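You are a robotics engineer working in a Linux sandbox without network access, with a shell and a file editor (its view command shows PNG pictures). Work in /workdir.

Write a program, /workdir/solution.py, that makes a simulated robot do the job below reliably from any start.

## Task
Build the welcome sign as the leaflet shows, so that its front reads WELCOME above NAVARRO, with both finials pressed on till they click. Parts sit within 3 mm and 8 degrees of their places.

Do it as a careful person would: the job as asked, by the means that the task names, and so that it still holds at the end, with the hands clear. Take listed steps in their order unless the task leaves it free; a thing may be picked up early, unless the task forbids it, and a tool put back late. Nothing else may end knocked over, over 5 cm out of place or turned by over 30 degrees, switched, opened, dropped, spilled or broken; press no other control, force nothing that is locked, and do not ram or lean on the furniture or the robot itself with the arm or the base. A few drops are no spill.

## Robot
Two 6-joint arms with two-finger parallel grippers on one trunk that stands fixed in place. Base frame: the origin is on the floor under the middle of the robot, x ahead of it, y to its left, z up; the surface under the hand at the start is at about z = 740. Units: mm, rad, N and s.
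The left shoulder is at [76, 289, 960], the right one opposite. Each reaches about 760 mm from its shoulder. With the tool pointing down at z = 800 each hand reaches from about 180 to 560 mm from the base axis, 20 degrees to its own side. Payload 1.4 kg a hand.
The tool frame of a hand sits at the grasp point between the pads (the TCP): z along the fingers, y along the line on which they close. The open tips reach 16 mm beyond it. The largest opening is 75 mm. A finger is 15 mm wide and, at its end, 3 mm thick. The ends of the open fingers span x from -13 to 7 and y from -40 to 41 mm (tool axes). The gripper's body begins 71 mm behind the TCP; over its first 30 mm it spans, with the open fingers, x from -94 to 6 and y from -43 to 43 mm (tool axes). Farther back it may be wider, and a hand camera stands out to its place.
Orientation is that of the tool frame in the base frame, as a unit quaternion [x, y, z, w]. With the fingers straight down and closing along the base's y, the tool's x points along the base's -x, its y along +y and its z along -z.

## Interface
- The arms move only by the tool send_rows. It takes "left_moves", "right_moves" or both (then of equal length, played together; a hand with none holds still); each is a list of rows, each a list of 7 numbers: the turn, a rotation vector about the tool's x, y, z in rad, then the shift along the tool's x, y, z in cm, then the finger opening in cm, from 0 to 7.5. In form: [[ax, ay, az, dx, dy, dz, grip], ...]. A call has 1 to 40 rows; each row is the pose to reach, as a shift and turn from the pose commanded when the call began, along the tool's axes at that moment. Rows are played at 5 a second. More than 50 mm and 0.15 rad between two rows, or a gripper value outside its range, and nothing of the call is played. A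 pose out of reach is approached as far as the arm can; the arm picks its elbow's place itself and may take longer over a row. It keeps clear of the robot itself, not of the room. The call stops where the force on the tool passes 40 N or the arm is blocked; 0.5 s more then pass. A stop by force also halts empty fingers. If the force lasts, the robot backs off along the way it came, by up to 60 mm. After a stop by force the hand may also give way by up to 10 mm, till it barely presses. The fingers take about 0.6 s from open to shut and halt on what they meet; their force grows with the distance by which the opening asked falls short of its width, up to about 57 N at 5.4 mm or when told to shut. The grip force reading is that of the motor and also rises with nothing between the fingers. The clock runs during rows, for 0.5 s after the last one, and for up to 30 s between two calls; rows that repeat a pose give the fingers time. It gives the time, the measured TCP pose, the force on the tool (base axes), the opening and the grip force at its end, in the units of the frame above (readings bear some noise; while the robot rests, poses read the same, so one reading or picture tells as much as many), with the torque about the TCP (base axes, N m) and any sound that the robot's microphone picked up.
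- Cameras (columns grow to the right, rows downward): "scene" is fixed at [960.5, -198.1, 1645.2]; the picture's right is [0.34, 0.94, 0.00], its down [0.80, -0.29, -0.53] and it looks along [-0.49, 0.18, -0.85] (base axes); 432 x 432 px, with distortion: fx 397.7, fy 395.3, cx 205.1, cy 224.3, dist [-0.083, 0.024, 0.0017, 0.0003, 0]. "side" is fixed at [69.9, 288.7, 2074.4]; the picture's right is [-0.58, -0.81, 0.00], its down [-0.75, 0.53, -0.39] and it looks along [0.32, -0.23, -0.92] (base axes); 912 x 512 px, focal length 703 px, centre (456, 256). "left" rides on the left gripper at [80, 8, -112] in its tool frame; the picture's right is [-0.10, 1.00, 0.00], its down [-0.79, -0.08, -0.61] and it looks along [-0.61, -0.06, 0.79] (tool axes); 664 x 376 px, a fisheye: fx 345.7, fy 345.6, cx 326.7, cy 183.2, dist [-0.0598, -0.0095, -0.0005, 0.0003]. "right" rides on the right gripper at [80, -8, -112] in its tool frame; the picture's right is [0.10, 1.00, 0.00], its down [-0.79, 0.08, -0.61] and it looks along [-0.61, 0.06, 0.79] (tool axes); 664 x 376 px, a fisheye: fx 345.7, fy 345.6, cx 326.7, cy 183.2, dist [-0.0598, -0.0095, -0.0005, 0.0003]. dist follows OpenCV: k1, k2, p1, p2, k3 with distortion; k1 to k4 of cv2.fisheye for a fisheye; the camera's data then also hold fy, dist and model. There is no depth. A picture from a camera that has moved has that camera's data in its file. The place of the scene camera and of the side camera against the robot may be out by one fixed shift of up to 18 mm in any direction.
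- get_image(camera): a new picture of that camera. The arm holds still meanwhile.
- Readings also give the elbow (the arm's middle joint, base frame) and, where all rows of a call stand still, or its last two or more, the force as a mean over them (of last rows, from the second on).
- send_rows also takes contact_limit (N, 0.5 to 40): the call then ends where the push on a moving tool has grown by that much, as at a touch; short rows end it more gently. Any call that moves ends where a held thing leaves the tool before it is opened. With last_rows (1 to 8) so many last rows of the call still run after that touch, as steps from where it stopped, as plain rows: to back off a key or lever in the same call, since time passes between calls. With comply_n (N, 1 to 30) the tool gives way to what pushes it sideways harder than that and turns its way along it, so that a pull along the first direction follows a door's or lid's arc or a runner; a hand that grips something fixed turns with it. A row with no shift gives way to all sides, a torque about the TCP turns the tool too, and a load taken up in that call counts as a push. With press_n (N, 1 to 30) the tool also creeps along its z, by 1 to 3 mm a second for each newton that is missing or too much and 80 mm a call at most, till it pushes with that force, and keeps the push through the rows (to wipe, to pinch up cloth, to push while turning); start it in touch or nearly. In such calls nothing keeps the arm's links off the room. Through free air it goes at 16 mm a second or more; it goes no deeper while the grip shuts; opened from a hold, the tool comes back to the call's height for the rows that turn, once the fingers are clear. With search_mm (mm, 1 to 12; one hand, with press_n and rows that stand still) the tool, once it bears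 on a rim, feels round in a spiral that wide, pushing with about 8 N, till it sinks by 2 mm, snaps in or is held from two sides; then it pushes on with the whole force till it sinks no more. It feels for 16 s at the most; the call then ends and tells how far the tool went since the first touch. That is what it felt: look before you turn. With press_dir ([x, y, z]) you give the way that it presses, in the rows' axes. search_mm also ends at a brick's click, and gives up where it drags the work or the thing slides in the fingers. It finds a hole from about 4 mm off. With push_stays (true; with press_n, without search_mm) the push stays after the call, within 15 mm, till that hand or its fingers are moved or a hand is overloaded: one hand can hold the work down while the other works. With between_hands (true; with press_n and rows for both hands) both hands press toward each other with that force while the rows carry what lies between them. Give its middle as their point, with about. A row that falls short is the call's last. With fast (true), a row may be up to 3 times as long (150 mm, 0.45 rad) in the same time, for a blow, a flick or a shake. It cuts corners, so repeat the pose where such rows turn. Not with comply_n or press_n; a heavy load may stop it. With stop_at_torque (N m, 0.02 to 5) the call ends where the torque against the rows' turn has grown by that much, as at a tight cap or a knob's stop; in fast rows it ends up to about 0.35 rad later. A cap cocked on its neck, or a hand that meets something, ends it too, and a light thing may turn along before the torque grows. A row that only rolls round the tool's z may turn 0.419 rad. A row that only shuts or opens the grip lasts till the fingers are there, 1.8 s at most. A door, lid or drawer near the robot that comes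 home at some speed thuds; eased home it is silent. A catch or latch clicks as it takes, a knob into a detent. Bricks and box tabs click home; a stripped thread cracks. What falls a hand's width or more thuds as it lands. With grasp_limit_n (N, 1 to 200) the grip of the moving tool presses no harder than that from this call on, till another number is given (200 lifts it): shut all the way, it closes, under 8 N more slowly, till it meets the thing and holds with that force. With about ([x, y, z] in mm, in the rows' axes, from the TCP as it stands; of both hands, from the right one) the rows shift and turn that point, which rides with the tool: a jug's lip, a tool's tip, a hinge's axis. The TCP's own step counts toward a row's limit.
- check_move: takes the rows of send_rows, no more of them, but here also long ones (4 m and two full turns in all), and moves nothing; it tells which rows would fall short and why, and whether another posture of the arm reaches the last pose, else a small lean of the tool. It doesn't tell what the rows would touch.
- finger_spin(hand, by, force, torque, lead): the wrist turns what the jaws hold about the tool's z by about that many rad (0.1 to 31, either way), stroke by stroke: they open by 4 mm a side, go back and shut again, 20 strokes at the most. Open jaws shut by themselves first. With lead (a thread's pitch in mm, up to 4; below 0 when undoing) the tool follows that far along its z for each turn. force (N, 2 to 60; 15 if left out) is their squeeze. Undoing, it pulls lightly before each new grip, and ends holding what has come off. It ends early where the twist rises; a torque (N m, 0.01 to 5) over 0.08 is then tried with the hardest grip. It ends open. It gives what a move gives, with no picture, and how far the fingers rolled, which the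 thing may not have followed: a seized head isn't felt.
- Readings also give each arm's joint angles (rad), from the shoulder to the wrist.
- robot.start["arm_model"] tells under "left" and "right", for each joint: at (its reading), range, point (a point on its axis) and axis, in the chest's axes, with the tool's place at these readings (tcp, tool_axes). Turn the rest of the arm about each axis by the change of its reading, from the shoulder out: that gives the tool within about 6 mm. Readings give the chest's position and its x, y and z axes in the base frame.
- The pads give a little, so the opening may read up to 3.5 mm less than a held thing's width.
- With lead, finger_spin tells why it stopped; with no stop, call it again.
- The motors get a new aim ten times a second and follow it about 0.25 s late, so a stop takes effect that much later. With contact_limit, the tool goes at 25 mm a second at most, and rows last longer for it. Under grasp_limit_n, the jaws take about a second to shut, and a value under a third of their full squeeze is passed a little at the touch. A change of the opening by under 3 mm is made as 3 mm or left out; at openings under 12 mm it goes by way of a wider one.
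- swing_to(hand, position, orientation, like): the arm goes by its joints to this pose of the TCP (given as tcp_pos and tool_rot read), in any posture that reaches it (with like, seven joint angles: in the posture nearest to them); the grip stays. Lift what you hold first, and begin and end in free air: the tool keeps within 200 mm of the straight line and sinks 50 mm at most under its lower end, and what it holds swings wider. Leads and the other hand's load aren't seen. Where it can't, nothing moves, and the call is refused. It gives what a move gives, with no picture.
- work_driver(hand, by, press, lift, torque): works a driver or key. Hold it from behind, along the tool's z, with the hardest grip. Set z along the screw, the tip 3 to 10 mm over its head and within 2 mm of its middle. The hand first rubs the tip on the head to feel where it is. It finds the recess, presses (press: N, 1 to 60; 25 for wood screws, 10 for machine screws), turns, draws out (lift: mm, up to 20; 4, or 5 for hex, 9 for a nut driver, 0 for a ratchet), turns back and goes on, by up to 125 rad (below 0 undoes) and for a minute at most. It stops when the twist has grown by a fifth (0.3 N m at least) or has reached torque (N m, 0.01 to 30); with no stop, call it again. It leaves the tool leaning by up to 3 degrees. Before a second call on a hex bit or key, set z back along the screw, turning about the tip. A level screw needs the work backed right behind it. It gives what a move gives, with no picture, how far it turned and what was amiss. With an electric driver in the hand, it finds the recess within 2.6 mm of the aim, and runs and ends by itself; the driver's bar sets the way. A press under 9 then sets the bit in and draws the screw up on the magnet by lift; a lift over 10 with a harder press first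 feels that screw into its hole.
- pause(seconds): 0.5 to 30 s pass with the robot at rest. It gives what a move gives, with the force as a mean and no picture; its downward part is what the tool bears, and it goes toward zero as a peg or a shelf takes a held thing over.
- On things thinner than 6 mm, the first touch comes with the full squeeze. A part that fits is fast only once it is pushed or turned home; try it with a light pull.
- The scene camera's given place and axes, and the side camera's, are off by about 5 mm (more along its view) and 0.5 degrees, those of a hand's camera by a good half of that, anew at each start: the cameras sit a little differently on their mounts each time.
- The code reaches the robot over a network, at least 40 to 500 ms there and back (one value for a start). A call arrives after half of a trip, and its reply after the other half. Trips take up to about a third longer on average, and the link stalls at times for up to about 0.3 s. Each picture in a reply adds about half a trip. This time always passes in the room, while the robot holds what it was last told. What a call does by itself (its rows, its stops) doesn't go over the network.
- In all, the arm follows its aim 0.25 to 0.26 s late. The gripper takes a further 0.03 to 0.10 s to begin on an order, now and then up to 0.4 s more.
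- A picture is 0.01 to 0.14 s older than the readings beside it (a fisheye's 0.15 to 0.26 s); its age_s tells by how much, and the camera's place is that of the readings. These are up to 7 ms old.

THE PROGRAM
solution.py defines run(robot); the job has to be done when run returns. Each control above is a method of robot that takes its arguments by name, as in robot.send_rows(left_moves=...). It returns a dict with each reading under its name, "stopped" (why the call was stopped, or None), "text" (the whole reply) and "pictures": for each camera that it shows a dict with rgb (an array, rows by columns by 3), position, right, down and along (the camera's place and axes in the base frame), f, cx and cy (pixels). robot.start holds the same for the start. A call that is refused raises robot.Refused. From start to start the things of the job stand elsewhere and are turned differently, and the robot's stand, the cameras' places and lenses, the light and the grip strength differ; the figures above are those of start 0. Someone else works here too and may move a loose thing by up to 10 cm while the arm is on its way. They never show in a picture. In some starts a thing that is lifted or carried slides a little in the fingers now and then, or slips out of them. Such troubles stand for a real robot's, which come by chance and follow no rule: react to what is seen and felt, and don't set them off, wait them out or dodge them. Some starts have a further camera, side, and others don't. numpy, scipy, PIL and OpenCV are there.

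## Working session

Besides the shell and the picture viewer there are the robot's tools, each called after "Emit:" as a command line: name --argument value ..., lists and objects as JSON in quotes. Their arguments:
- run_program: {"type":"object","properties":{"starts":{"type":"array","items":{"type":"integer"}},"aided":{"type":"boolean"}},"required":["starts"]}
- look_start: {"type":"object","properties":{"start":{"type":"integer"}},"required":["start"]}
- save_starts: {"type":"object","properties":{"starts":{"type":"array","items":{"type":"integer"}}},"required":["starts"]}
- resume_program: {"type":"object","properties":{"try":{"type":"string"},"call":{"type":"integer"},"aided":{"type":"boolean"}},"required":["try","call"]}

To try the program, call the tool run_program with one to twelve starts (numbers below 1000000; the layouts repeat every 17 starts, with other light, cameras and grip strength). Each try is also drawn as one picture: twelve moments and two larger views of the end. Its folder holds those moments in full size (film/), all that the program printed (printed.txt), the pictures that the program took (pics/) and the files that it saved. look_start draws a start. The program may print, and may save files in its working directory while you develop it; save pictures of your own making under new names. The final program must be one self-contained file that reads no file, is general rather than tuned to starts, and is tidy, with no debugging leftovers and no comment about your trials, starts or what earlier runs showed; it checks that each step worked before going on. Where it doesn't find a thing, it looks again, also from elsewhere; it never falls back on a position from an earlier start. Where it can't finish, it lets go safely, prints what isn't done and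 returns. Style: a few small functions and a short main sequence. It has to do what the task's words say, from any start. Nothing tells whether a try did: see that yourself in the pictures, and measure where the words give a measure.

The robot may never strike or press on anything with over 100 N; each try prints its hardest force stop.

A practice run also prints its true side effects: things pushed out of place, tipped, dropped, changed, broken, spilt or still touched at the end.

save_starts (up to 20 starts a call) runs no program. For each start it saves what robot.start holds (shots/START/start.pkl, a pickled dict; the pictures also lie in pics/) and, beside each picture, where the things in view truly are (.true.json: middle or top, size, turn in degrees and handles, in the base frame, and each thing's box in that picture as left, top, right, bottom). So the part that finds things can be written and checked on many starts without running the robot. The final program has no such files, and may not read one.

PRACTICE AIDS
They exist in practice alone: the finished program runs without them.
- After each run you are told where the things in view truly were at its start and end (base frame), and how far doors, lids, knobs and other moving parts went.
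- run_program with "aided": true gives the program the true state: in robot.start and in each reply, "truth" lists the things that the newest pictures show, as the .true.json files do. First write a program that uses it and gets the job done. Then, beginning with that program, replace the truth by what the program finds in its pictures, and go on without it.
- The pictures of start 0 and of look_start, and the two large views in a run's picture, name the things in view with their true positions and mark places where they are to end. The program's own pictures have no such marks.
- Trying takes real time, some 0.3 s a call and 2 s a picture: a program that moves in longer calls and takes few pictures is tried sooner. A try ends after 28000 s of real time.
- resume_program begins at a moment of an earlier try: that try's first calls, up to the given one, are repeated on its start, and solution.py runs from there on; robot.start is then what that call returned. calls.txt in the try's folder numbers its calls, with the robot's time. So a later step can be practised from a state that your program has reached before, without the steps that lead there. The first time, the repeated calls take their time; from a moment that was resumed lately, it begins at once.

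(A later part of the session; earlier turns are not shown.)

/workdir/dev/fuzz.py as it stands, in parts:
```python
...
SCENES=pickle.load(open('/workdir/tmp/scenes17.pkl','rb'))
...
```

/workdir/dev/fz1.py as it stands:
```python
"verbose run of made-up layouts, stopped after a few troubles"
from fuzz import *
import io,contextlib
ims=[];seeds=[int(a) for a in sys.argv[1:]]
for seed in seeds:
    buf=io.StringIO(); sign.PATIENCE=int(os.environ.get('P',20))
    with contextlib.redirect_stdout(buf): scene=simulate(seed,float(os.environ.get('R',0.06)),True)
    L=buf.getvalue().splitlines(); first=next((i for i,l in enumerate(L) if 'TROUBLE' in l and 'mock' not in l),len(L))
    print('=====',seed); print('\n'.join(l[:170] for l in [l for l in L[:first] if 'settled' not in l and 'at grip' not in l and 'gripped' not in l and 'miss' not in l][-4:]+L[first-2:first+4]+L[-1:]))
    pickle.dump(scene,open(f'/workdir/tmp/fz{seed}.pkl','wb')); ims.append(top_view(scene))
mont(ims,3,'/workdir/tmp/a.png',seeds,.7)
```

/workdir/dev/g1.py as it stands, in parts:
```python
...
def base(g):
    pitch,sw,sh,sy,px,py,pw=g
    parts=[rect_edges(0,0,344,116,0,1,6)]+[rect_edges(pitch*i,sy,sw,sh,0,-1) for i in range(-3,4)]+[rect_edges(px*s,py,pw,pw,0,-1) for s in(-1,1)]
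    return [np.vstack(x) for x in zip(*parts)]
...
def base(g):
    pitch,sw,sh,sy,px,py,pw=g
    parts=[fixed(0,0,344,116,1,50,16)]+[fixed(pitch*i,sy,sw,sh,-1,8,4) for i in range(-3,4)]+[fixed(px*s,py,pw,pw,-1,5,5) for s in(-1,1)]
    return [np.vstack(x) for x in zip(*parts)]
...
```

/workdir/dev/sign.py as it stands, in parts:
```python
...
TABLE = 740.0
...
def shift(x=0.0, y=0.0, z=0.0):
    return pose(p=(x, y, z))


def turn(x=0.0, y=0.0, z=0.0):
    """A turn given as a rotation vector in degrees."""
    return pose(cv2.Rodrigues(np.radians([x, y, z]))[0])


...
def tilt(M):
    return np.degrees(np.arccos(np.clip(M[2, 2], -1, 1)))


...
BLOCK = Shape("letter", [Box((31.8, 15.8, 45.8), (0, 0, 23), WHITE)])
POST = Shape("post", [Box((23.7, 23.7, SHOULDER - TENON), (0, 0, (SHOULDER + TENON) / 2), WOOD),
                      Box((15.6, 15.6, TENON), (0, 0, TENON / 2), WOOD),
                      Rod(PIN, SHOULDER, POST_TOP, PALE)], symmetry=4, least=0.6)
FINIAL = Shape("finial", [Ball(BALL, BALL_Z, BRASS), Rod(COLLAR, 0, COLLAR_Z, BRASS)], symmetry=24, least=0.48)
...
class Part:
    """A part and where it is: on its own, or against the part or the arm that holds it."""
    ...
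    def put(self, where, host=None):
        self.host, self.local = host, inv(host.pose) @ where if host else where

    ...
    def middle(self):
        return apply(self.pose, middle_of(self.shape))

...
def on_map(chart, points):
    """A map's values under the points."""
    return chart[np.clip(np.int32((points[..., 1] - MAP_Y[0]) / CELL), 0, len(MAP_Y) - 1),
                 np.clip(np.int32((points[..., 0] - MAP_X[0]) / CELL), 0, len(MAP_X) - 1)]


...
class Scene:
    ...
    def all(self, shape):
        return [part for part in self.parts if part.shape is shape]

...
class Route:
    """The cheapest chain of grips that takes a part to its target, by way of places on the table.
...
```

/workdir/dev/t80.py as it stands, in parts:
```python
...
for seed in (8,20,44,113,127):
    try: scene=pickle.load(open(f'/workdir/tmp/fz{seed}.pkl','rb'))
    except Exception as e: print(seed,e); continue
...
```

View /workdir/tmp/a.png

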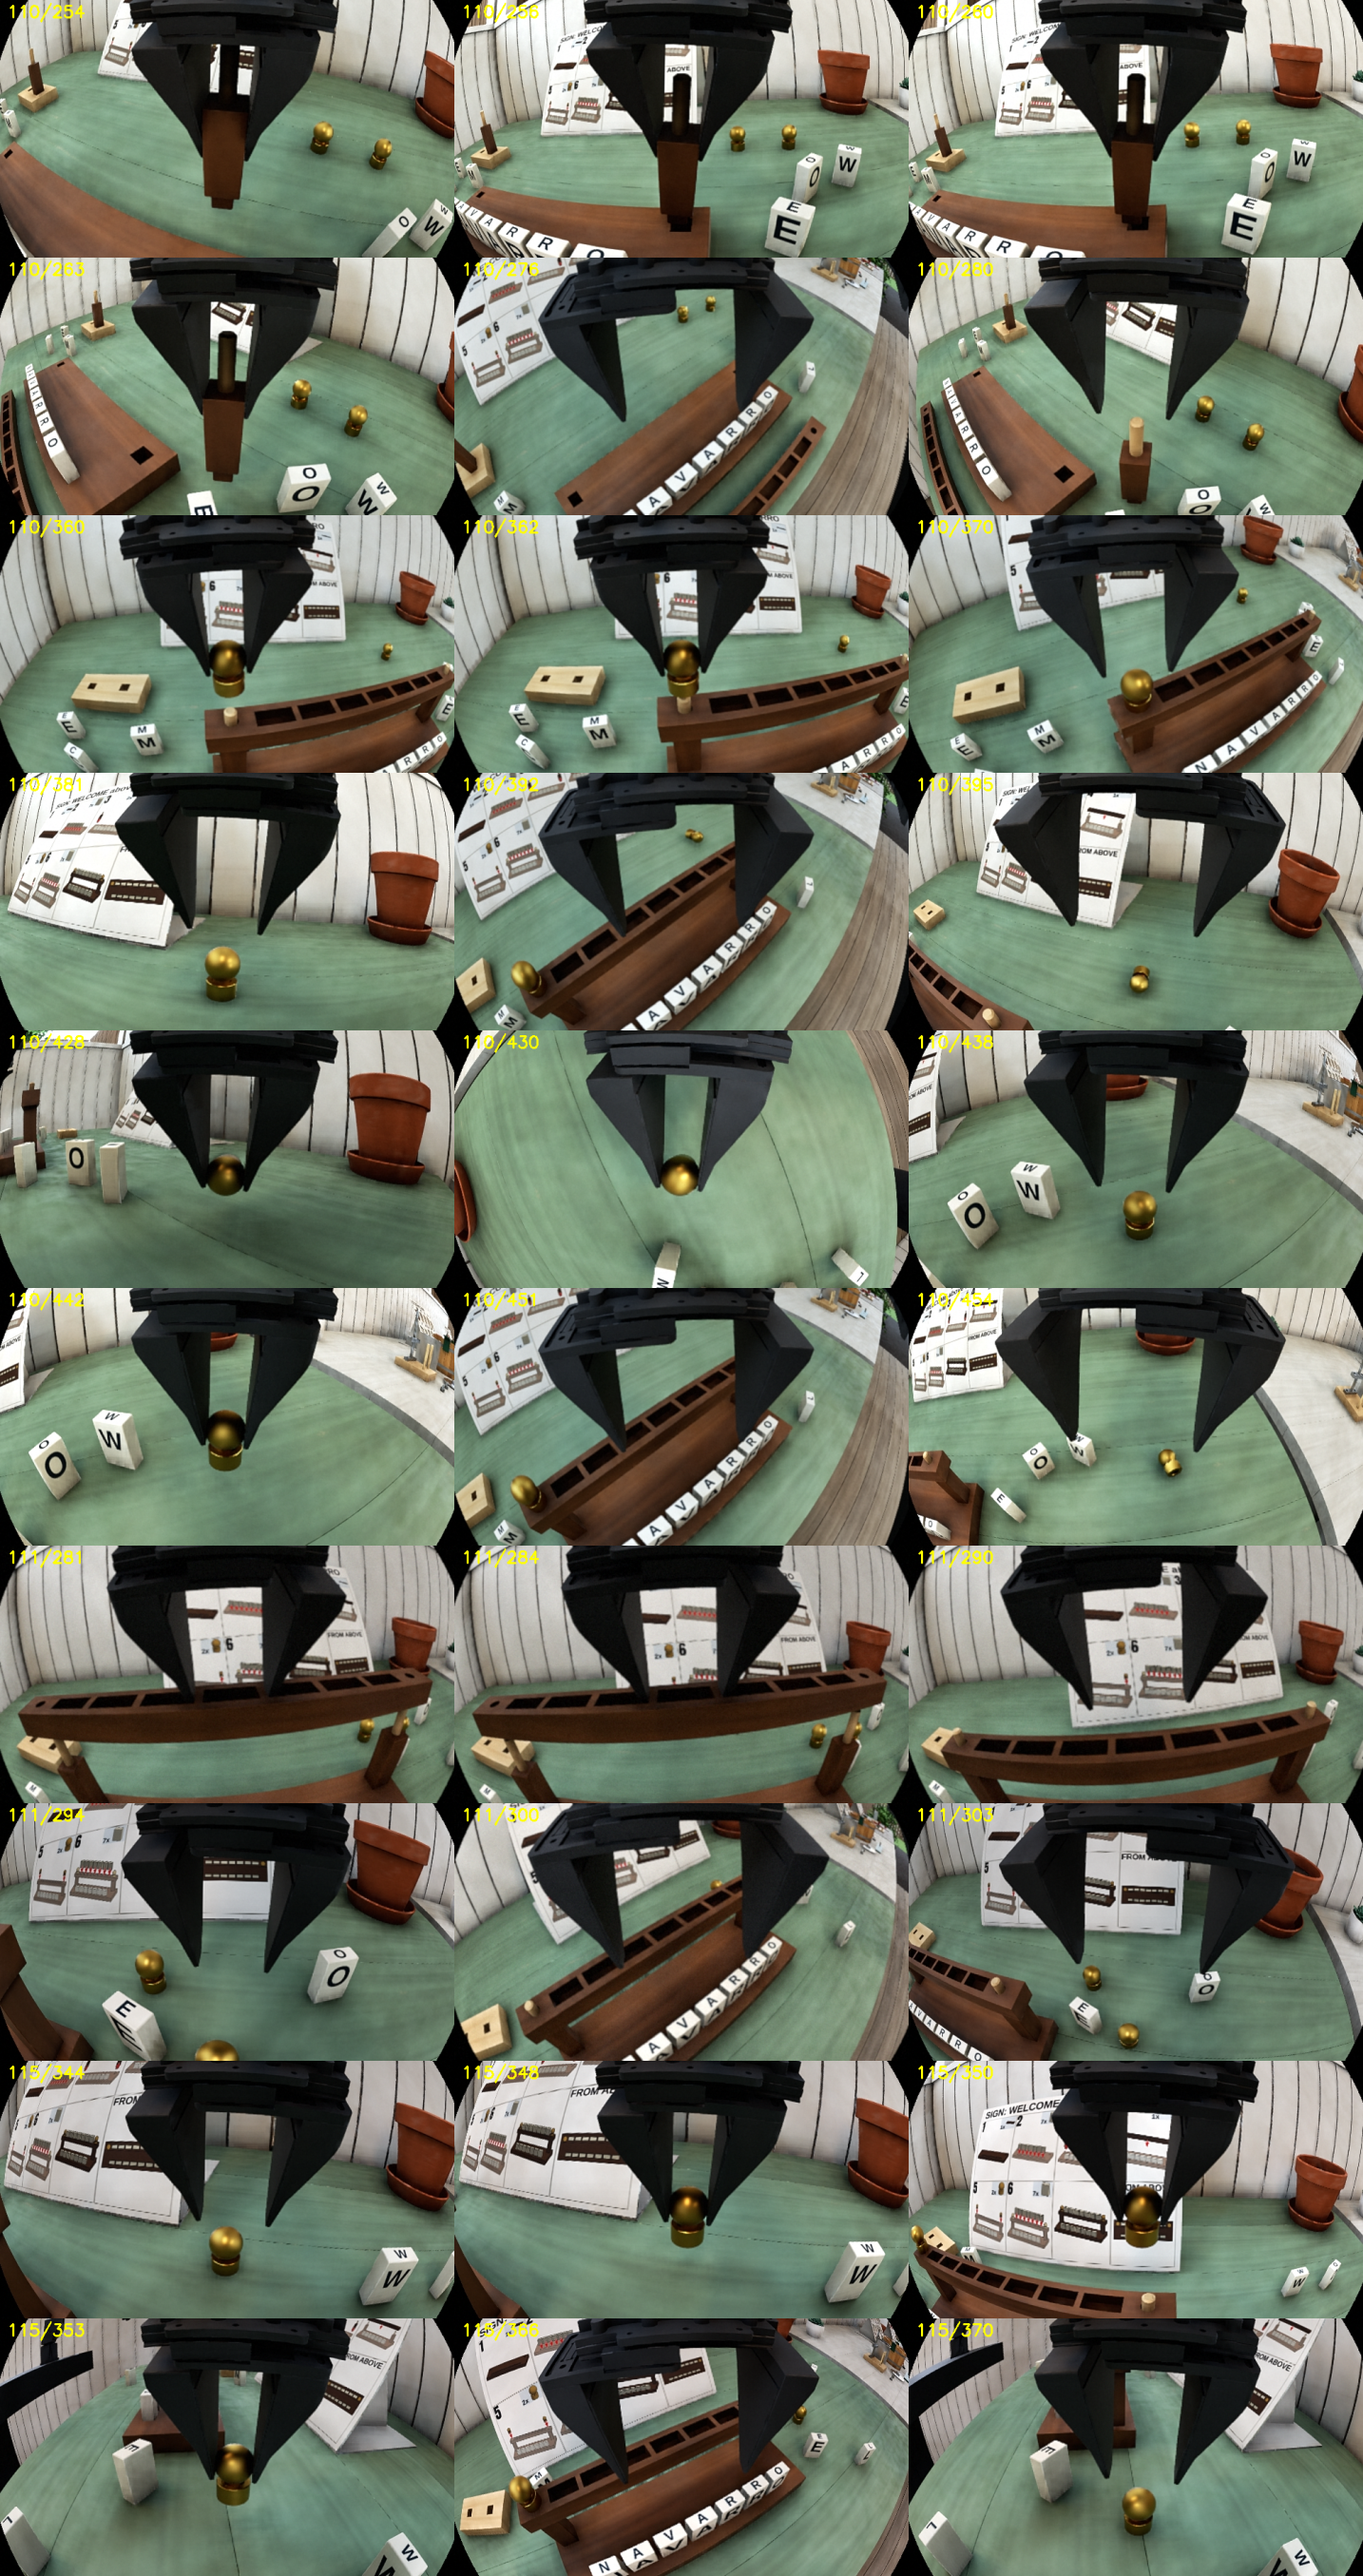

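```bash
cd /workdir; sed -n 30,148p src/10_geometry.py; cat src/30_vision.py
```

```text
def log(*words):
    pass


# ---------------------------------------------------------------- poses

def pose(R=np.eye(3), p=(0, 0, 0)):
    M = np.eye(4)
    M[:3, :3], M[:3, 3] = R, p
    return M


def shift(x=0.0, y=0.0, z=0.0):
    return pose(p=(x, y, z))


def turn(x=0.0, y=0.0, z=0.0):
    """A turn given as a rotation vector in degrees."""
    return pose(cv2.Rodrigues(np.radians([x, y, z]))[0])


def nudge(step):
    """The pose for a shift (mm) and a rotation vector (degrees)."""
    return shift(*step[:3]) @ turn(*step[3:6])


def step_of(M):
    return np.r_[M[:3, 3], Rotation.from_matrix(M[:3, :3]).as_rotvec(degrees=True)]


def inv(M):
    return np.linalg.inv(M)


def apply(M, points):
    return np.asarray(points, float) @ M[:3, :3].T + M[:3, 3]


def unit(v):
    return v / np.maximum(np.linalg.norm(v, axis=-1, keepdims=True), 1e-9)


def heading(M):
    """The direction of a pose's x axis on the table, in degrees."""
    return np.degrees(np.arctan2(M[1, 0], M[0, 0]))


def tilt(M):
    return np.degrees(np.arccos(np.clip(M[2, 2], -1, 1)))


def level(M, z):
    """The pose set upright at a height."""
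    return shift(*M[:2, 3], z) @ turn(z=heading(M))


def blend(A, B, t):
    """The pose a share t of the straight way from A to B."""
    spin = step_of(inv(A) @ B)[3:] * t
    return pose((A @ turn(*spin))[:3, :3], A[:3, 3] + (B[:3, 3] - A[:3, 3]) * t)


def aim(position, yaw=0.0, lean=0.0):
    """A tool pose that points down and leans outward, toward the direction yaw."""
    return shift(*position) @ turn(z=yaw) @ turn(y=180 - lean)


def ramp(x, low, high):
    return np.clip((x - low) / (high - low), 0, 1)


# ---------------------------------------------------------------- kinematics

UPPER_ARM, FOREARM, FOREARM_BEND = 264.0, np.hypot(245, 60), np.degrees(np.arctan2(60, 245))
WRIST, REACH, CRANK = 74.0, 166.2, 44.0
JOINT_LOW = np.array([-110, -85, FOREARM_BEND + 14, -86, -85, -115])
JOINT_HIGH = np.array([110, 115, 170, 86, 85, 115])


def hinge(axis, degrees):
    """Turns about the x, y or z axis (0, 1 or 2), for one angle or many."""
    i, j, angle = (axis + 1) % 3, (axis + 2) % 3, np.radians(degrees)
    M = np.zeros(np.shape(angle) + (4, 4))
    M[..., i, i] = M[..., j, j] = np.cos(angle)
    M[..., j, i], M[..., i, j], M[..., axis, axis], M[..., 3, 3] = np.sin(angle), -np.sin(angle), 1, 1
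    return M


LINKS = ((2, shift(20)), (1, shift(z=UPPER_ARM) @ turn(y=-90)), (1, shift(245, 0, 60)), (1, shift(WRIST)),
         (2, np.eye(4)), (0, shift(REACH, 0, -CRANK) @ turn(y=90)))


def forward(side, q):
    """Tool poses for joint angles in degrees (one set or many); side is 1 for the left arm, -1 for the right."""
    M = shift(60, 300 * side, 960)
    for joint, (axis, link) in enumerate(LINKS):
        M = M @ hinge(axis, q[..., joint]) @ link
    return M


def inverse(side, M):
    """Joint angles for tool poses (one or many); a pose too far away gives a stretched arm."""
    x, y, z, p = (M[..., :3, i] for i in range(4))
    wx, wy, wz = np.moveaxis(p - REACH * z - CRANK * x - [60, 300 * side, 960], -1, 0)
    swing = np.arctan2(wy, wx)
    out = np.stack([np.cos(swing), np.sin(swing), 0 * swing], -1)
    across = np.cross([0, 0, 1], out)
    yaw = np.arcsin(np.clip((z * across).sum(-1), -1, 1))
    pitch = np.arctan2(-z[..., 2], (z * out).sum(-1))
    up = out * np.sin(pitch)[..., None] + np.cos(pitch)[..., None] * [0, 0, 1]
    roll = np.arctan2((y * up).sum(-1), -(x * up).sum(-1))
    r, h = np.hypot(wx, wy) - 20 - WRIST * np.cos(pitch), wz + WRIST * np.sin(pitch)
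    bend = np.arccos(np.clip((r * r + h * h - UPPER_ARM ** 2 - FOREARM ** 2) / (2 * UPPER_ARM * FOREARM), -1, 1))
    lift = np.arctan2(r, h) - np.arctan2(FOREARM * np.sin(bend), UPPER_ARM + FOREARM * np.cos(bend))
    elbow = bend + np.radians(FOREARM_BEND)
    return np.degrees(np.stack([swing, lift, elbow, pitch - lift - elbow + np.pi / 2, yaw, roll], -1))


# ---------------------------------------------------------------- pictures

def hand_hulls(opening):
    """Convex pieces, as points in the tool frame, that cover the gripper as its own camera sees it."""
    hulls = [list(itertools.product((-94, 9), np.linspace(-62, 62, 9), (-70, -105)))]
    for s in (-1, 1):
        rings = [[(x, s * (opening / 2 + y), z) for x in (back, 7) for y in (0, thick)] for z, back, thick in FINGER]
        hulls += [a + b for a, b in zip(rings, rings[1:])]
    return [np.array(hull, float) for hull in hulls]


def table_colour(rgb):
    """The colour of the green table in a camera's picture."""
    smooth = cv2.GaussianBlur(rgb.astype(np.float32), (0, 0), 2) + 1
    red, green = smooth[..., 0], smooth[..., 1]
    lit = green > 50
    greenest = np.percentile((red / green)[lit], 15)
    return np.median(smooth[lit & (red / green < greenest + 0.06)], axis=0)


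class View:
    """A hand camera's picture, with the camera's pose and maps of the colours in it."""

    def __init__(self, picture, camera, table, mount, opening):
        self.focal = np.array([picture["f"], picture["fy"]])
        self.middle, self.bend = np.array([picture["cx"], picture["cy"]]), np.array(picture["dist"])
        self.camera, self.tool = camera, camera @ inv(mount)
        self.rgb, self.balance = np.ascontiguousarray(picture["rgb"], np.uint8), np.float32([0.81, 1, 0.835] / table)
        red, green, blue = cv2.split(cv2.GaussianBlur(self.rgb * self.balance, (0, 0), 0.8) + 0.06)
        warm, cold = np.log(red / green), np.log(blue / green)
        tint = warm + 0.4 * cold  # from green to red, and much the same in blue shade and in yellow sun
        brass = ramp(cold, -0.42, -0.55) * ramp(tint, 0.15, 0.07) * ramp(warm, -0.1, 0.0)
        colours = (ramp(tint, -0.195, -0.135) * ramp(tint, 0.13, 0.07) * ramp(cold, -0.3, -0.2),
                   np.maximum(ramp(warm, 0.15, 0.27) * ramp(tint, -0.05, 0.03), ramp(tint, 0.08, 0.15)),
                   ramp(warm, 0.0, 0.08) * ramp(cold, -0.1, -0.2) * ramp(tint, -0.15, -0.08) * ramp(tint, 0.24, 0.16),
                   brass, ramp(tint, -0.135, -0.195) * (1 - brass), ramp(green, 0.75, 0.55))
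        self.colours = [np.uint8(255 * colour) for colour in colours]
        self.lens = self.lens_mask()
        self.clear = blank(self.lens, (self.project(apply(self.tool, hull)) for hull in hand_hulls(opening)))
        self.clear = cv2.erode(self.clear, np.ones((3, 3)))

    def lens_mask(self):
        """Where the fisheye's circle holds a picture."""
        inside = np.zeros(self.rgb.shape[:2], np.uint8)
        cv2.circle(inside, tuple(int(c) for c in self.middle), int(0.93 * self.focal[0]), 255, -1)
        inside[:4], inside[-4:], inside[:, :4], inside[:, -4:] = 0, 0, 0, 0
        return inside

    @property
    def eye(self):
        return self.camera[:3, 3]

    def project(self, points):
        x, y, z = np.moveaxis((points - self.eye) @ self.camera[:3, :3], -1, 0)
        radius = np.hypot(x, y) + 1e-9
        angle = np.minimum(np.arctan2(radius, z), 1.45)
        scale = angle * np.polyval([*self.bend[::-1], 1], angle * angle) / radius
        return np.stack([x * scale, y * scale], -1) * self.focal + self.middle

    def light(self, pixels):
        """The picture at these pixels, balanced so that the table has the same colour in every camera."""
        return sample(self.rgb, pixels, cv2.INTER_CUBIC) * 255 * self.balance

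    def shows(self, points):
        """Which of the points lie in the picture and clear of the gripper."""
        return sample(self.clear, self.project(np.reshape(points, (1, -1, 3))))[0] > 0.99

    def pixels_at(self, height):
        """Where the places of the table's map, raised by a height, lie in the picture."""
        coarse = self.project(plane(shift(z=TABLE + height), MAP_X[::2] + CELL / 2, MAP_Y[::2] + CELL / 2))
        return cv2.resize(np.float32(coarse), (len(MAP_X), len(MAP_Y)))


def blank(mask, groups):
    """A copy of a mask, with the convex hull of each group of pixels set to 0."""
    mask = mask.copy()
    for pixels in groups:
        cv2.fillConvexPoly(mask, cv2.convexHull(np.int32(pixels.round())), 0)
    return mask


def sample(image, pixels, smooth=cv2.INTER_LINEAR):
    """The image's values, from 0 to 1, at pixels given as an array of shape (n, m, 2)."""
    return cv2.remap(image, np.float32(pixels), None, smooth) / np.float32(255)


def plane(M, xs, ys):
    """The grid of points xs by ys in a pose's x-y plane."""
    return apply(M, np.stack([*np.meshgrid(xs, ys), np.zeros((len(ys), len(xs)))], -1))


def cover(view, solid, where, others):
    """How much of a part's solid the view shows in its colour; 1 if the view cannot tell."""
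    points = apply(where, solid.centre + 0.65 * (solid.points - solid.centre))
    seen = view.shows(points) & ~blocked(points, view.eye, others)
    if seen.mean() < 0.7 or np.linalg.norm(points[0] - view.eye) > 330:
        return 1.0
    return sample(view.colours[solid.colour], view.project(points[None, seen])).mean()


# ---------------------------------------------------------------- fitting a shape's edges

STEP = 0.5
SWEEPS = np.kron(np.eye(6), np.linspace(-3.5, 3.5, 30)[:, None])


class Scan:
    """How strongly a view shows an edge along the normal of each visible edge sample of a shape."""

    def __init__(self, view, shape, where, others, reach):
        rows = shape.edges(apply(inv(where), view.eye))
        points = apply(where, rows[:, :3])
        pixels = view.project(points)
        clear = view.lens if isinstance(shape, Fingers) else view.clear
        seen = (sample(clear, pixels[None])[0] > 0.99) & ~blocked(points, view.eye, [Part(shape, where), *others])
        for part in (part for part in others if part.host and shape.holes):
            seen &= (rows[:, 9] != HOLE) | (distances(points, part) > 3)
        rows, self.points, self.pixels = rows[seen], points[seen], pixels[seen]
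        self.count = len(rows)
        if not self.count:
            return
        along, inward = (view.project(self.points + 0.1 * rows[:, i:i + 3] @ where[:3, :3].T) - self.pixels for i in (3, 6))
        along = unit(along)
        self.normals = along[:, ::-1] * [1, -1]
        self.normals *= np.where((self.normals * inward).sum(1) > 0, -1, 1)[:, None]
        self.offsets = np.arange(-reach - 3, reach + 3.01, STEP)
        across = self.pixels[:, None] + self.offsets[:, None] * self.normals[:, None]
        profile = sum(view.light(across + k * along[:, None]) for k in (-1, 0, 1)) / 3
        inside = np.zeros(across.shape[:2], np.float32)
        for colour in np.unique(rows[:, 10]).astype(int):
            inside[rows[:, 10] == colour] = sample(view.colours[colour], across[rows[:, 10] == colour])
        inside = np.maximum(inside, 0.8 * ramp(profile.max(-1), 0.2, 0.1))
        self.lit = profile.max((1, 2)) > 0.25
        drop = profile[:, 4:-8] - profile[:, 8:-4]
        self.slope = np.where(rows[:, 9:10] == HOLE, np.maximum(drop[..., 0], 0), np.linalg.norm(drop, axis=-1))
        fitting = np.maximum(inside[:, :-12], inside[:, 2:-10])
        fitting = np.where(rows[:, 9:10] == CREASE, np.minimum(fitting, inside[:, 10:-2]), fitting)
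        level = np.minimum(profile[:, 4:-8].max(-1), profile[:, 8:-4].max(-1))
        self.strength = fitting * self.slope / (self.slope + 0.04 + 0.08 * level)
        self.offsets = self.offsets[6:-6]
        arms = self.points - apply(where, middle_of(shape))
        moves = [np.eye(3)[i] for i in range(3)] + [np.radians(np.cross(np.eye(3)[i], arms)) for i in range(3)]
        self.gain = np.stack([((view.project(self.points + 0.1 * m) - self.pixels) * self.normals).sum(1) * 10
                              for m in moves], 1)

    def peaks(self):
        """Each sample's best edge: its offset in pixels and its strength."""
        before, at, after = self.slope[:, :-2], self.slope[:, 1:-1], self.slope[:, 2:]
        worth = self.strength[:, 1:-1] * ((at >= before) & (at > after))
        best = (worth * np.exp(-0.7 * (self.offsets[1:-1] / self.offsets[-1]) ** 2)).argmax(1)
        i = np.arange(self.count)
        a, b, c = before[i, best], at[i, best], after[i, best]
        finer = np.clip(0.5 * (a - c) / np.minimum(a - 2 * b + c, -1e-9), -1, 1)
        return self.offsets[best + 1] + finer * STEP, worth[i, best]


def moved(where, shape, step):
    """The pose after a step along and about the base frame's axes through the shape's middle."""
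    middle = apply(where, middle_of(shape))
    return shift(*middle) @ nudge(step) @ shift(*-middle) @ where


class Fit:
    """The pose at which a shape's edges lie best on those in the views.

    doubt holds the standard deviations of the guess, along and about the given axes. share tells
    how many of the visible edge samples were met, and count how many there are.
    """

    def __init__(self, views, shape, guess, doubt, others=(), axes=np.eye(3), search=True):
        self.shape, self.others, self.pose = shape, others, guess
        self.views = views
        self.spread = np.kron(np.eye(2), axes) * np.array(doubt, float)
        self.state, self.share, self.count = np.zeros(6), 0.0, 0
        if search:
            self.search(guess)
        for _ in range(5):
            if self.refine(guess, 3.5) < 0.5:
                break
        self.refine(guess, 2.0)
        if shape is FINIAL and cover(views[0], shape.solids[1], self.pose, others) < 0.45:
            self.share /= 2  # the ball looks the same wherever the collar points

    def scans(self, reach):
        others = [part.along_with(self.shape, self.pose) for part in self.others]
        return [s for s in (Scan(v, self.shape, self.pose, others, reach) for v in self.views) if s.count]

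    def search(self, guess):
        """Tries many poses within the doubt, ever closer around the best ones."""
        dice = np.random.default_rng(0)
        for width, reach in ((1.0, 24), (0.4, 10)):
            scans = self.scans(reach)
            if not scans:
                return
            gain = np.vstack([s.gain for s in scans]) @ self.spread
            strength = np.vstack([s.strength for s in scans])
            telling = (gain @ inv(gain.T @ gain + 10 * np.eye(6)) * gain).sum(1)
            weight = (telling / telling.sum() + 1 / len(gain)) / 2
            tries = dice.normal(size=(700, 6)) * width
            for blur in (3, 2, 1.5, 1):
                soft = np.pad(cv2.GaussianBlur(np.float32(strength), (13, 1), blur), ((0, 0), (1, 1)))
                column = np.clip(np.rint((tries @ gain.T + reach) / STEP).astype(int) + 1, 0, soft.shape[1] - 1)
                worth = soft[np.arange(len(soft)), column] @ weight - 0.004 * ((self.state + tries) ** 2).sum(1)
                best = tries[np.argsort(-worth)[:14]]
                near = np.repeat(best, 22, 0) + dice.normal(size=(308, 6)) * 0.1 * width * blur
                tries = np.vstack([best, near, best[0] + SWEEPS * width])
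            self.state = self.state + best[0]
            self.pose = moved(guess, self.shape, self.spread @ self.state)

    def refine(self, guess, reach):
        """Moves the edges onto the nearest ones seen; returns how many pixels they went."""
        scans = self.scans(reach)
        self.count = sum(s.lit.sum() for s in scans)
        if not self.count:
            return 0
        gain = np.vstack([s.gain for s in scans]) @ self.spread
        offset, strength = np.hstack([s.peaks() for s in scans])
        change = np.zeros(6)
        for width in np.geomspace(reach / 2, reach / 4, 5):
            weight = ramp(strength, 0.15, 0.6) / (1 + ((offset - gain @ change) / width) ** 2) ** 2
            change = np.linalg.solve(gain.T @ (gain * weight[:, None]) + np.eye(6), gain.T @ (weight * offset) - self.state)
        self.state = self.state + change
        self.pose = moved(guess, self.shape, self.spread @ self.state)
        met = (strength > 0.3) & (np.abs(offset - gain @ change) < 0.8)
        self.share = met[np.hstack([s.lit for s in scans])].mean()
        return np.abs(gain @ change).max()

    @property
    def met(self):
        return self.share * self.count

    def good(self, share=0.55, count=25):
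        return self.share >= share and self.count >= count
```

```bash
cd /workdir; cat src/33_read.py src/35_find.py src/45_calibrate.py
```

```text
# ---------------------------------------------------------------- reading a block's letter

GLYPHS = {  # width and height in mm, and strokes as x-y digit pairs on a grid from 0 to 8
    "A": (19, 22, "004880 2262"), "C": (19, 21, "827150301103051738587786"), "E": (16, 21, "80000888 0474"),
    "L": (15, 21, "080080"), "M": (18, 18, "0008418880"), "N": (16, 22, "00088088"),
    "O": (18, 19, "50718385775838170503113050"), "R": (17, 22, "00086887856303 4380"),
    "V": (19, 22, "084088"), "W": (20, 16, "0820476088")}
FACES = ((shift(0, -8, 29) @ turn(x=90), 1.0), (shift(0, 0, 46), 0.43))
FLIPS = (np.eye(4), turn(z=180), shift(z=46) @ turn(x=180), shift(z=46) @ turn(y=180))


def glyph(letter, size):
    """The letter as a dark-on-white picture of 27 by 29 pixels of a millimetre."""
    width, height, strokes = GLYPHS[letter]
    picture = np.full((29 * 4, 27 * 4), 255, np.uint8)
    for stroke in strokes.split():
        points = (np.array(list(stroke), float).reshape(-1, 2) / 8 - 0.5) * [width, -height] * size
        cv2.polylines(picture, [np.int32(points * 4 + [54, 58])], False, 0, 14, cv2.LINE_AA)
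    return cv2.GaussianBlur(np.float32(cv2.resize(picture, (27, 29), interpolation=cv2.INTER_AREA)), (0, 0), 1.0)


TEMPLATES = {letter: [glyph(letter, size) for size in (0.92, 1.0, 1.08)] for letter in GLYPHS}


def letter_scores(view, where, others=()):
    """How well each letter matches the front and top of a block at this pose; above 0 speaks for it."""
    scores = np.zeros(len(GLYPHS))
    for face, scale in FACES:
        grid = plane(where @ face, np.arange(-15, 16) * scale, np.arange(16, -17, -1) * scale)
        pixels = view.project(grid)
        detail = np.linalg.det([pixels[16, 17] - pixels[16, 16], pixels[17, 16] - pixels[16, 16]])
        inner = grid[5:-5:2, 5:-5:2].reshape(-1, 3)
        seen = (view.shows(inner) & ~blocked(inner, view.eye, others)).mean()
        if detail > 0.1 and seen > 0.9:
            picture = view.light(pixels).mean(-1)
            picture = np.minimum(picture / (cv2.blur(cv2.dilate(picture, np.ones((7, 7))), (7, 7)) + 0.02), 0.92)
            match = [max(cv2.matchTemplate(picture, t, cv2.TM_CCOEFF_NORMED).max() for t in sizes)
                     for sizes in TEMPLATES.values()]
            scores += (np.array(match) * ramp(picture[5:-5, 5:-5].std(), 0.02, 0.05) - 0.5) * min(detail, 1)
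    return scores
# ---------------------------------------------------------------- finding parts on the table

CELL = 2.0
MAP_X, MAP_Y = np.arange(132, 900, CELL), np.arange(-680, 680, CELL)


def column_map(views, colour, heights, known=()):
    """For each place on the table, how many of the views show this colour at all the heights above it.

    What the known parts account for is left out.
    """
    bodies = [apply(part.pose, solid.points + 2 * np.sign((solid.points - solid.centre).round(3)))
              for part in known for solid in part.shape.solids if solid.colour == colour]
    total, seen = np.zeros((2, len(MAP_Y), len(MAP_X)), np.float32)
    for view in views:
        pixels, unknown = [view.pixels_at(height) for height in heights], blank(view.clear, map(view.project, bodies))
        clear = np.min([sample(unknown, p) for p in pixels], axis=0) * ramp(from_point(view.eye), 650, 350)
        total += clear * np.min([sample(view.colours[colour], p) for p in pixels], axis=0)
        seen += clear
    return np.float32((total + 0.003) / (seen + 0.01))


def from_point(point):
    """A map of the distance from a point."""
    return np.hypot(*np.meshgrid(MAP_X - point[0], MAP_Y - point[1]))


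def footprints(chart, size, yaws, least):
    """Poses on the table where the chart shows a rectangle of this size, the clearest first."""
    radius = int(np.hypot(*size) / 2 / CELL) + 4
    x, y = np.meshgrid(*[np.arange(-radius, radius + 1) * CELL] * 2)
    scores = []
    for yaw in np.radians(yaws):
        beyond = np.maximum(np.abs(x * np.cos(yaw) + y * np.sin(yaw)) - size[0] / 2,
                            np.abs(y * np.cos(yaw) - x * np.sin(yaw)) - size[1] / 2)
        inside, ring = ramp(beyond, 0.5, -1.5), (beyond > 1) & (beyond < 6)
        scores.append(cv2.filter2D(chart, -1, np.float32(inside / inside.sum() - 0.8 * ring / ring.sum())))
    best, which = np.max(scores, axis=0), np.argmax(scores, axis=0)
    rows, columns = np.nonzero((best > least) & (best == cv2.dilate(best, np.ones((7, 7)))))
    order = np.argsort(-best[rows, columns])
    return [shift(MAP_X[c], MAP_Y[r], TABLE) @ turn(z=yaws[which[r, c]]) for r, c in zip(rows[order], columns[order])]


def base_spots(view):
    """The poses at which the view may show the sign's base."""
    spots = footprints(column_map([view], WOOD, [26]), (344, 116), np.arange(-140, -39, 3), 0.25)
    return [spot @ shift(z=26) for spot in spots[:4]]


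def best_views(views, shape, where):
    """The views that show most of a part at this pose, the best first."""
    points = apply(where, shape.points)
    shown = {view: view.shows(points).mean() for view in views}
    return sorted((view for view in views if shown[view] > 0.65),
                  key=lambda view: np.linalg.norm(view.eye - points.mean(0)) / shown[view] ** 4)


def read_block(fits, flips):
    """The block that these fits show, turned so that its letter reads right, with each letter's score."""
    first = fits[0].pose
    turns = [min(FLIPS, key=lambda flip: np.linalg.norm(step_of(inv(first) @ fit.pose @ flip))) for fit in fits]
    scores = np.array([sum(letter_scores(fit.views[0], fit.pose @ t @ flip, fit.others) for fit, t in zip(fits, turns))
                       for flip in flips])
    best = (scores.max(1) + 0.08 * (np.arange(len(flips)) == 0)).argmax()  # the top of an N or O reads both ways
    return Part(BLOCK, first @ FLIPS[best], scores[best])


def sunk(shape, where, others):
    """How deep a part at this pose would be in the table or in other parts."""
    points = apply(where, shape.points)
    return -min(0, points[:, 2].min() - TABLE, *(distances(points, other).min() for other in others))


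def fits_near(views, shape, guess, doubt, others):
    """How well the views bear out a guess, from 0 to 1, and their good fits that agree with the best one, which comes first."""
    least = 0.75 if doubt is PROPPED else shape.least
    doubt = np.multiply(doubt, [1, 1, 1, 0.3, 0.3, 0.3] if shape in (RAIL, HOLDER) else 1)
    fits = sorted((Fit([view], shape, guess, doubt, others) for view in best_views(views, shape, guess)[:3]),
                  key=lambda fit: -fit.share * fit.good(0))
    agreed = [fit for fit in fits if fit.good(least)
              and distances(apply(fit.pose, shape.points), Part(shape, fits[0].pose)).max() < 9
              and sunk(shape, fit.pose, others) < sunk(shape, guess, others) + 6]
    return np.mean([fit.share if fit in agreed else 0.3 for fit in fits] or [0]), agreed


def part_at(views, shape, guesses, doubt, others):
    """The part that the views show best near one of the guesses, or None.

    One view will do if it is a very clear one, or if the part stands as it did at the start.
    """
    support, fits = max((fits_near(views, shape, guess, doubt, others) for guess in guesses), key=lambda found: found[0])
    if fits:
        part = read_block(fits, FLIPS[:2] if doubt is UPRIGHT else FLIPS) if shape is BLOCK else Part(shape, fits[0].pose)
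        part.support, read = support - 0.12 * (doubt is PROPPED), part.scores.max() if shape is BLOCK else 1
        plain = doubt is UPRIGHT and read > 0.15
        return part if plain or ((len(fits) > 1 or part.support > 0.75) and read > -0.05) else None


FORWARD, BACKWARD, SIDEWAYS = turn(x=90), turn(x=-90), turn(y=90)
LARGE = (  # how parts stand or lie: the heights to look for their colour at, their outline and their turns
    (RAIL, [4, 21], (344, 32), [np.eye(4)]), (HOLDER, [3, 22], (140, 70), [np.eye(4)]))
STANDING = (*LARGE, (BLOCK, [10, 25, 40], (34, 20), [np.eye(4)]), (FINIAL, [8, 29], (22, 22), [np.eye(4)]),
            (POST, [28, 54, 80], (26, 26), [turn(z=yaw) for yaw in (0, 30, 60)]))
FALLEN = ((BLOCK, [4, 14], (32, 46), [FORWARD]), (BLOCK, [6, 28], (46, 18), [SIDEWAYS]),
          (FINIAL, [8, 16], (22, 36), [turn(x=86), turn(x=-86)]), (RAIL, [31], (344, 22), [FORWARD, BACKWARD]),
          (POST, [6, 20], (24, 76), [shift(y=-12) @ FORWARD, shift(y=12) @ BACKWARD]))
UPRIGHT, FLAT, PROPPED = (5, 5, 0.5, 0.5, 0.5, 10), (5, 5, 1.5, 1.5, 1.5, 10), (6, 6, 6, 14, 14, 14)
STOCK = {RAIL: 1, HOLDER: 1, BLOCK: 14, POST: 2, FINIAL: 2}


def lacking(parts, shape):
    return sum(part.shape is shape for part in parts) < STOCK[shape]


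def wanted(parts, part):
    """Whether such a part is lacking, and no other one is where it is."""
    foot = apply(part.pose, [0, 0, 22]) if part.shape is POST else part.middle
    return lacking(parts, part.shape) and all(distances(np.array([part.middle, foot]), other).min() > 3 for other in parts)


def guesses_for(views, parts, area, looks, floor=0):
    """Lacking shapes, each with a group of poses at which the views may show it, on a floor that high above the table."""
    for shape, heights, size, facings in (look for look in looks if lacking(parts, look[0])):
        for holder in (part for part in parts if part.shape is HOLDER and shape is POST and tilt(facings[0]) < 45):
            yield from ((shape, [holder.pose @ shift(x, 0, 24 - TENON)]) for x in (-35, 35))
        chart = column_map(views, shape.solids[0].colour, np.add(heights, floor), parts) * area
        count = 2 * (STOCK[shape] - sum(part.shape is shape for part in parts)) + 2
        for spot in footprints(chart, size, np.arange(-180, 0, 3 if shape is RAIL else 10), 0.25)[:count]:
            yield shape, [shift(z=floor) @ spot @ shift(*facing[:3, 3]) @ resting(shape, facing) for facing in facings]


def sightings(views, parts, groups, doubt):
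    """The lacking parts that the views show near these groups of guesses."""
    for shape, guesses in groups:
        if wanted(parts, Part(shape, guesses[0])):
            part = part_at(views, shape, guesses, doubt, list(parts))
            if part:
                log("   seen", part, part.pose, part.support)
                yield part


def admit(parts, seen):
    for part in seen:
        if wanted(parts, part):
            log("found", part, part.pose, part.support)
            parts.append(part)


def stray(views, parts, floors):
    """The place, on one of the floors, where the views show the colour of a lacking part most clearly, or None."""
    colours = {shape.solids[0].colour for shape in (BLOCK, FINIAL, POST, RAIL) if lacking(parts, shape)}
    best = (0.35, None)
    for (floor, area), colour in itertools.product(floors, colours):
        chart = cv2.blur(area * column_map(views, colour, [floor + 11], parts), (9, 9))
        row, column = np.unravel_index(chart.argmax(), chart.shape)
        best = max(best, (chart.max(), np.array([MAP_X[column], MAP_Y[row], TABLE + floor + 11])), key=lambda found: found[0])
    return best[1]
# ---------------------------------------------------------------- calibration

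UNCALIBRATED = (10, 9, 9, 2.2, 2.2, 2.5)
HIGH = 935.0


def looking_at(arm, point, yaw, lean, distance):
    """The tool pose from which the camera sees the point clear of the fingers."""
    tool = aim((0, 0, 0), yaw, lean)
    return shift(*(point - apply(tool @ arm.mount, np.array([0, -0.25, 0.97]) * distance))) @ tool


def find_base(view):
    """The fit of the sign's base wherever the view shows it, or None."""
    fits = [Fit([view], BASE, spot, UNCALIBRATED) for spot in base_spots(view)]
    return max((fit for fit in fits if fit.good(0.5, 120)), key=lambda fit: fit.met, default=None)


def first_sight_of_base(arm):
    for x, y, yaw, lean in ((440, 120, -10, 22), (330, 80, -10, 8), (400, 160, -25, 12), (330, 0, 0, 15)):
        arm.swing(aim((x, y * arm.side, HIGH + 25), yaw * arm.side, lean))
        view = arm.look()
        fit = find_base(view)
        if fit:
            return view, fit.pose
    raise Trouble("the sign's base was not found")


def varied_outlooks(arm, view, base, count):
    """Tool poses that show the whole base, in postures as unlike as can be, in a handy order."""
    outline = apply(base, BASE.edges(np.array([0, 0, 200]))[::4, :3])
    goals = []
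    for yaw, lean, along, across, far in DICE.uniform((-75, -5, -80, -50, 200), (35, 45, 80, 50, 390), (900, 5)):
        goal = looking_at(arm, apply(base, [along, across, 0]), yaw * arm.side, lean, far)
        if goal[2, 3] > HIGH - 20 and goal[1, 3] * arm.side > -60 and goal[0, 3] < base[0, 3] + 40 and arm.leeway(goal) > 4:
            if view.shows(apply(view.tool @ inv(goal), outline)).mean() > 0.88:
                goals.append(goal)
    angles = inverse(arm.side, np.array([view.tool] + goals))
    apart = np.linalg.norm(angles[:, None] - angles, axis=-1)
    chosen, tour = [0], [0]
    for _ in goals[:count]:
        chosen.append(apart[chosen].min(0).argmax())
    while len(tour) < len(chosen):
        tour.append(min(set(chosen) - set(tour), key=lambda i: apart[tour[-1], i]))
    return [goals[i - 1] for i in tour[1:]]


def calibration_views(arm):
    """Views of the base from many sides, each with the base's pose in it."""
    view, base = first_sight_of_base(arm)
    sights = []
    for goal in varied_outlooks(arm, view, base, 10):
        arm.swing(goal)
        view = arm.look()
        fit = Fit([view], BASE, base, UNCALIBRATED)
        fit = fit if fit.good(0.78, 200) else find_base(view)
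        if fit and fit.good(0.7, 200):
            sights.append((view, base := fit.pose))
    arm.swing(arm.rest)
    if len(sights) < 5:
        raise Trouble("too few views show the sign's base")
    return sights


def calibrate_mount(arm, views):
    """Finds where the camera sits against the fingers."""
    fits = [(view, Fit([view], Fingers(), view.tool, (4, 4, 4, 0, 0, 0))) for view in views]
    shifts = [(inv(view.tool) @ fit.pose)[:3, 3] for view, fit in fits if fit.good(0.6)]
    if shifts:
        arm.mount = shift(*-np.median(shifts, axis=0)) @ arm.mount


def calibrate_joints(arms, sights):
    """Finds the errors of both arms' joints that make all their views agree, and returns the pose of the base."""
    first, doubt = sights[0][0][1], np.r_[ERROR_DOUBT, ERROR_DOUBT]

    def base_at(x):
        return shift(x[-3], x[-2], TABLE + 26) @ turn(z=x[-1])

    def misfits(x):
        return np.array([step_of(inv(base_at(x) @ inv(base) @ view.camera @ inv(arm.mount)) @ arm.corrected(view.read, error))
                         for arm, seen, error in zip(arms, sights, np.split(x[:-3], 2)) for view, base in seen])

    x = np.r_[0 * doubt, first[:2, 3], heading(first)]
    for loss in ("linear", "soft_l1"):
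        x = least_squares(lambda x: np.r_[(misfits(x) / [1, 1, 1, 0.2, 0.2, 0.2]).ravel(), x[:-3] / doubt],
                          x, loss=loss, f_scale=1.5, x_scale=np.r_[doubt, 3, 3, 1], max_nfev=8).x
    log("calibration", len(sights[0]), len(sights[1]), np.median(np.abs(misfits(x)), 0), np.abs(misfits(x)).max(0), x[:6], x[17:23])
    if np.percentile(np.linalg.norm(misfits(x)[:, :3], axis=1), 80) > 3:
        raise Trouble("the views of the sign's base do not agree")
    for arm, error in zip(arms, np.split(x[:-3], 2)):
        arm.error = error
        arm.note(arm.reply)
        arm.goal = arm.corrected(arm.command, error)
    return base_at(x)


def calibrate(arms):
    """Calibrates both arms on the base, with other views each time that it fails, and returns the pose of the base."""
    for _ in range(5):
        try:
            for arm in arms:
                arm.anchor()
                arm.swing(arm.rest)
            sights = [calibration_views(arm) for arm in arms]
            for arm, seen in zip(arms, sights):
                calibrate_mount(arm, [view for view, _ in seen])
            return calibrate_joints(arms, sights)
        except Trouble as trouble:
            log("TROUBLE", trouble)
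            reason = trouble
    raise Stuck(reason)
```

```bash
sleep 570; cd /workdir; wc -l tmp/fz_a.txt tmp/fz_b.txt; grep -v '{}$' tmp/fz_a.txt tmp/fz_b.txt | cut -c1-250
```

```text
  19 tmp/fz_a.txt
  18 tmp/fz_b.txt
  37 total
tmp/fz_a.txt:201 STUCK no hand can bring the finial to its place takes 17 base [440. -40.] -90 38s {'forgot finial': 21, 'no hand can bring the finial to its place': 21}
tmp/fz_a.txt:208 STUCK no hand can bring the finial to its place takes 20 base [440.  60.] -90 45s {'forgot finial': 20, 'no hand can bring the finial to its place': 20}
tmp/fz_b.txt:316 STUCK no hand can bring the post to its place takes 14 base [440.  -0.] -90 66s {'forgot post': 20, 'no hand can bring the post to its place': 20}
```

```bash
cd /workdir/dev; export OMP_NUM_THREADS=1 OPENBLAS_NUM_THREADS=1; P=6 python3 fz1.py 201 208 316
```

```text
===== 201
   peck [0. 0. 0. 0.] [6. 6.]
   seated? [ 0.01  0.02  2.    0.   -0.   -0.  ]
take finial left [474. 110. 854.]/-114.7/0.0 lean 8.00 final False
   pressed 12 [ 0.02 -0.01  0.  ] [0.9, 0.0, 0.2] snap
   gripped 23 [ 0.02  0.   -0.   -0.    0.    0.  ]
   pressed 12 [ 0.02 -0.01  0.  ] [0.9, 0.0, 0.2] snap
TROUBLE no hand can bring the finial to its place
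TROUBLE no hand can bring the finial to its place
TROUBLE no hand can bring the finial to its place
TROUBLE no hand can bring the finial to its place
201 STUCK no hand can bring the finial to its place takes 17 base [440. -40.] -90 44s {'forgot finial': 7, 'no hand can bring the finial to its place': 7}
===== 208
   peck [0. 0. 0. 0.] [6. 6.]
   seated? [-0.   -0.01  2.   -0.    0.   -0.  ]
take finial left [474. 210. 854.]/-102.3/0.0 lean 8.00 final False
   pressed 12 [-0.01  0.   -0.  ] [1.6, 0.3, 0.1] snap
   gripped 23 [-0.01  0.   -0.   -0.   -0.    0.  ]
   pressed 12 [-0.01  0.   -0.  ] [1.6, 0.3, 0.1] snap
TROUBLE no hand can bring the finial to its place
TROUBLE no hand can bring the finial to its place
TROUBLE no hand can bring the finial to its place
TROUBLE no hand can bring the finial to its place
208 STUCK no hand can bring the finial to its place takes 20 base [440.  60.] -90 61s {'forgot finial': 6, 'no hand can bring the finial to its place': 6}
===== 316
   sunk 0.00
take post right [544.3 -65.1 740. ]/-64.7/0.0 lean 20.00 final True
   seated? [ 0. -1.  0. -0. -0.  0.]
   sits post [0. 0. 0. 0. 0. 0.]
   seated? [ 0. -1.  0. -0. -0.  0.]
   sits post [0. 0. 0. 0. 0. 0.]
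TROUBLE no hand can bring the post to its place
TROUBLE no hand can bring the post to its place
TROUBLE no hand can bring the post to its place
TROUBLE no hand can bring the post to its place
316 STUCK no hand can bring the post to its place takes 14 base [440.  -0.] -90 50s {'forgot post': 6, 'no hand can bring the post to its place': 6}
```

View /workdir/tmp/a.png

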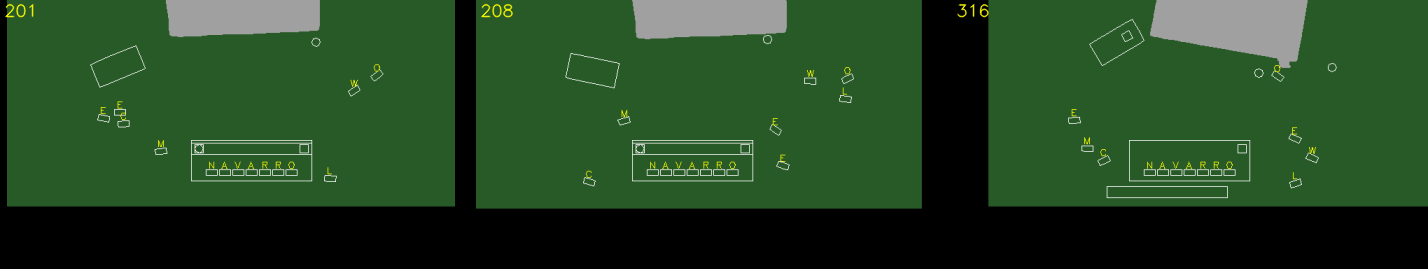

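```bash
cd /workdir/dev; cat > t81.py <<'E'
from fuzz import *
def far(p): return np.hypot(p.middle[0]-60,abs(p.middle[1])-300)
for shape in (FINIAL,POST,BLOCK):
    print(shape.name,sorted(round(far(p)) for s in SCENES for p in s.all(shape))[-8:])
for seed in (118,201,208,316):
    s=pickle.load(open(f'/workdir/tmp/fz{seed}.pkl','rb'))
    for p in s.parts:
        if p.shape in (FINIAL,POST) and not p.host:
            l=copy.copy(s); l.parts=[s.base,p]; l.tried=[]; l.from_leaflet=s.from_leaflet*0+200
            print(seed,p,p.middle.round(),round(far(p)),on_map(s.from_leaflet,p.middle),Route(l,p,None,[p.pose]).total)
s=copy.deepcopy(SCENES[0]); s.tried=[]; s.from_leaflet=s.from_leaflet*0+200
for shape,z in ((FINIAL,0),(POST,9),(BLOCK,0)):
    out=[]
    for r in range(680,800,10):
        p=Part(shape,shift(60+r*np.cos(.2),-300+r*np.sin(.2),TABLE+z)@turn(z=-70)); s.parts=[s.base,p]; s.base.put(shift(400,400,766))
        R=Route(s,p,None,[p.pose]); out.append((r,round(float(R.total),0), round(180-tilt(R.start@R.hold.grip)) if R else None))
    print(shape.name,out)
E
python3 t81.py
```

```text
finial [617, 619, 631, 636, 639, 682, 688, 701]
post [617, 620, 630, 646, 652, 674, 714, 744]
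letter [575, 582, 589, 591, 594, 608, 613, 629]
118 finial [ 773. -132.  765.] 732 60.78411 inf
201 finial [ 778. -224.  765.] 722 34.4375 inf
208 finial [ 786. -154.  765.] 740 19.3689 inf
316 post [796. 179. 797.] 746 66.37374 inf
316 finial [ 690. -198.  765.] 638 51.91425 18.94000005722046
316 finial [ 706. -407.  765.] 655 105.31173 18.94000005722046
finial [(680, 19.0, 52), (690, 19.0, 52), (700, 22.0, 52), (710, 27.0, 57), (720, 31.0, 57), (730, inf, None), (740, inf, None), (750, inf, None), (760, inf, None), (770, inf, None), (780, inf, None), (790, inf, None)]
post [(680, 19.0, 68), (690, 19.0, 68), (700, 19.0, 68), (710, 19.0, 68), (720, 19.0, 68), (730, 19.0, 68), (740, 20.0, 68), (750, 26.0, 70), (760, inf, None), (770, inf, None), (780, inf, None), (790, inf, None)]
letter [(680, 19.0, 52), (690, 19.0, 52), (700, 20.0, 52), (710, 26.0, 52), (720, 29.0, 60), (730, 34.0, 60), (740, inf, None), (750, inf, None), (760, inf, None), (770, inf, None), (780, inf, None), (790, inf, None)]
```

```bash
sleep 575; cd /workdir; cat tmp/fz_a.txt tmp/fz_b.txt | wc -l
```

```text
82
```

```bash
sleep 575; cd /workdir; cat tmp/fz_a.txt tmp/fz_b.txt | wc -l
```

```text
117
```

```bash
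sleep 575; cd /workdir; cat tmp/fz_a.txt tmp/fz_b.txt | wc -l
```

```text
150
```

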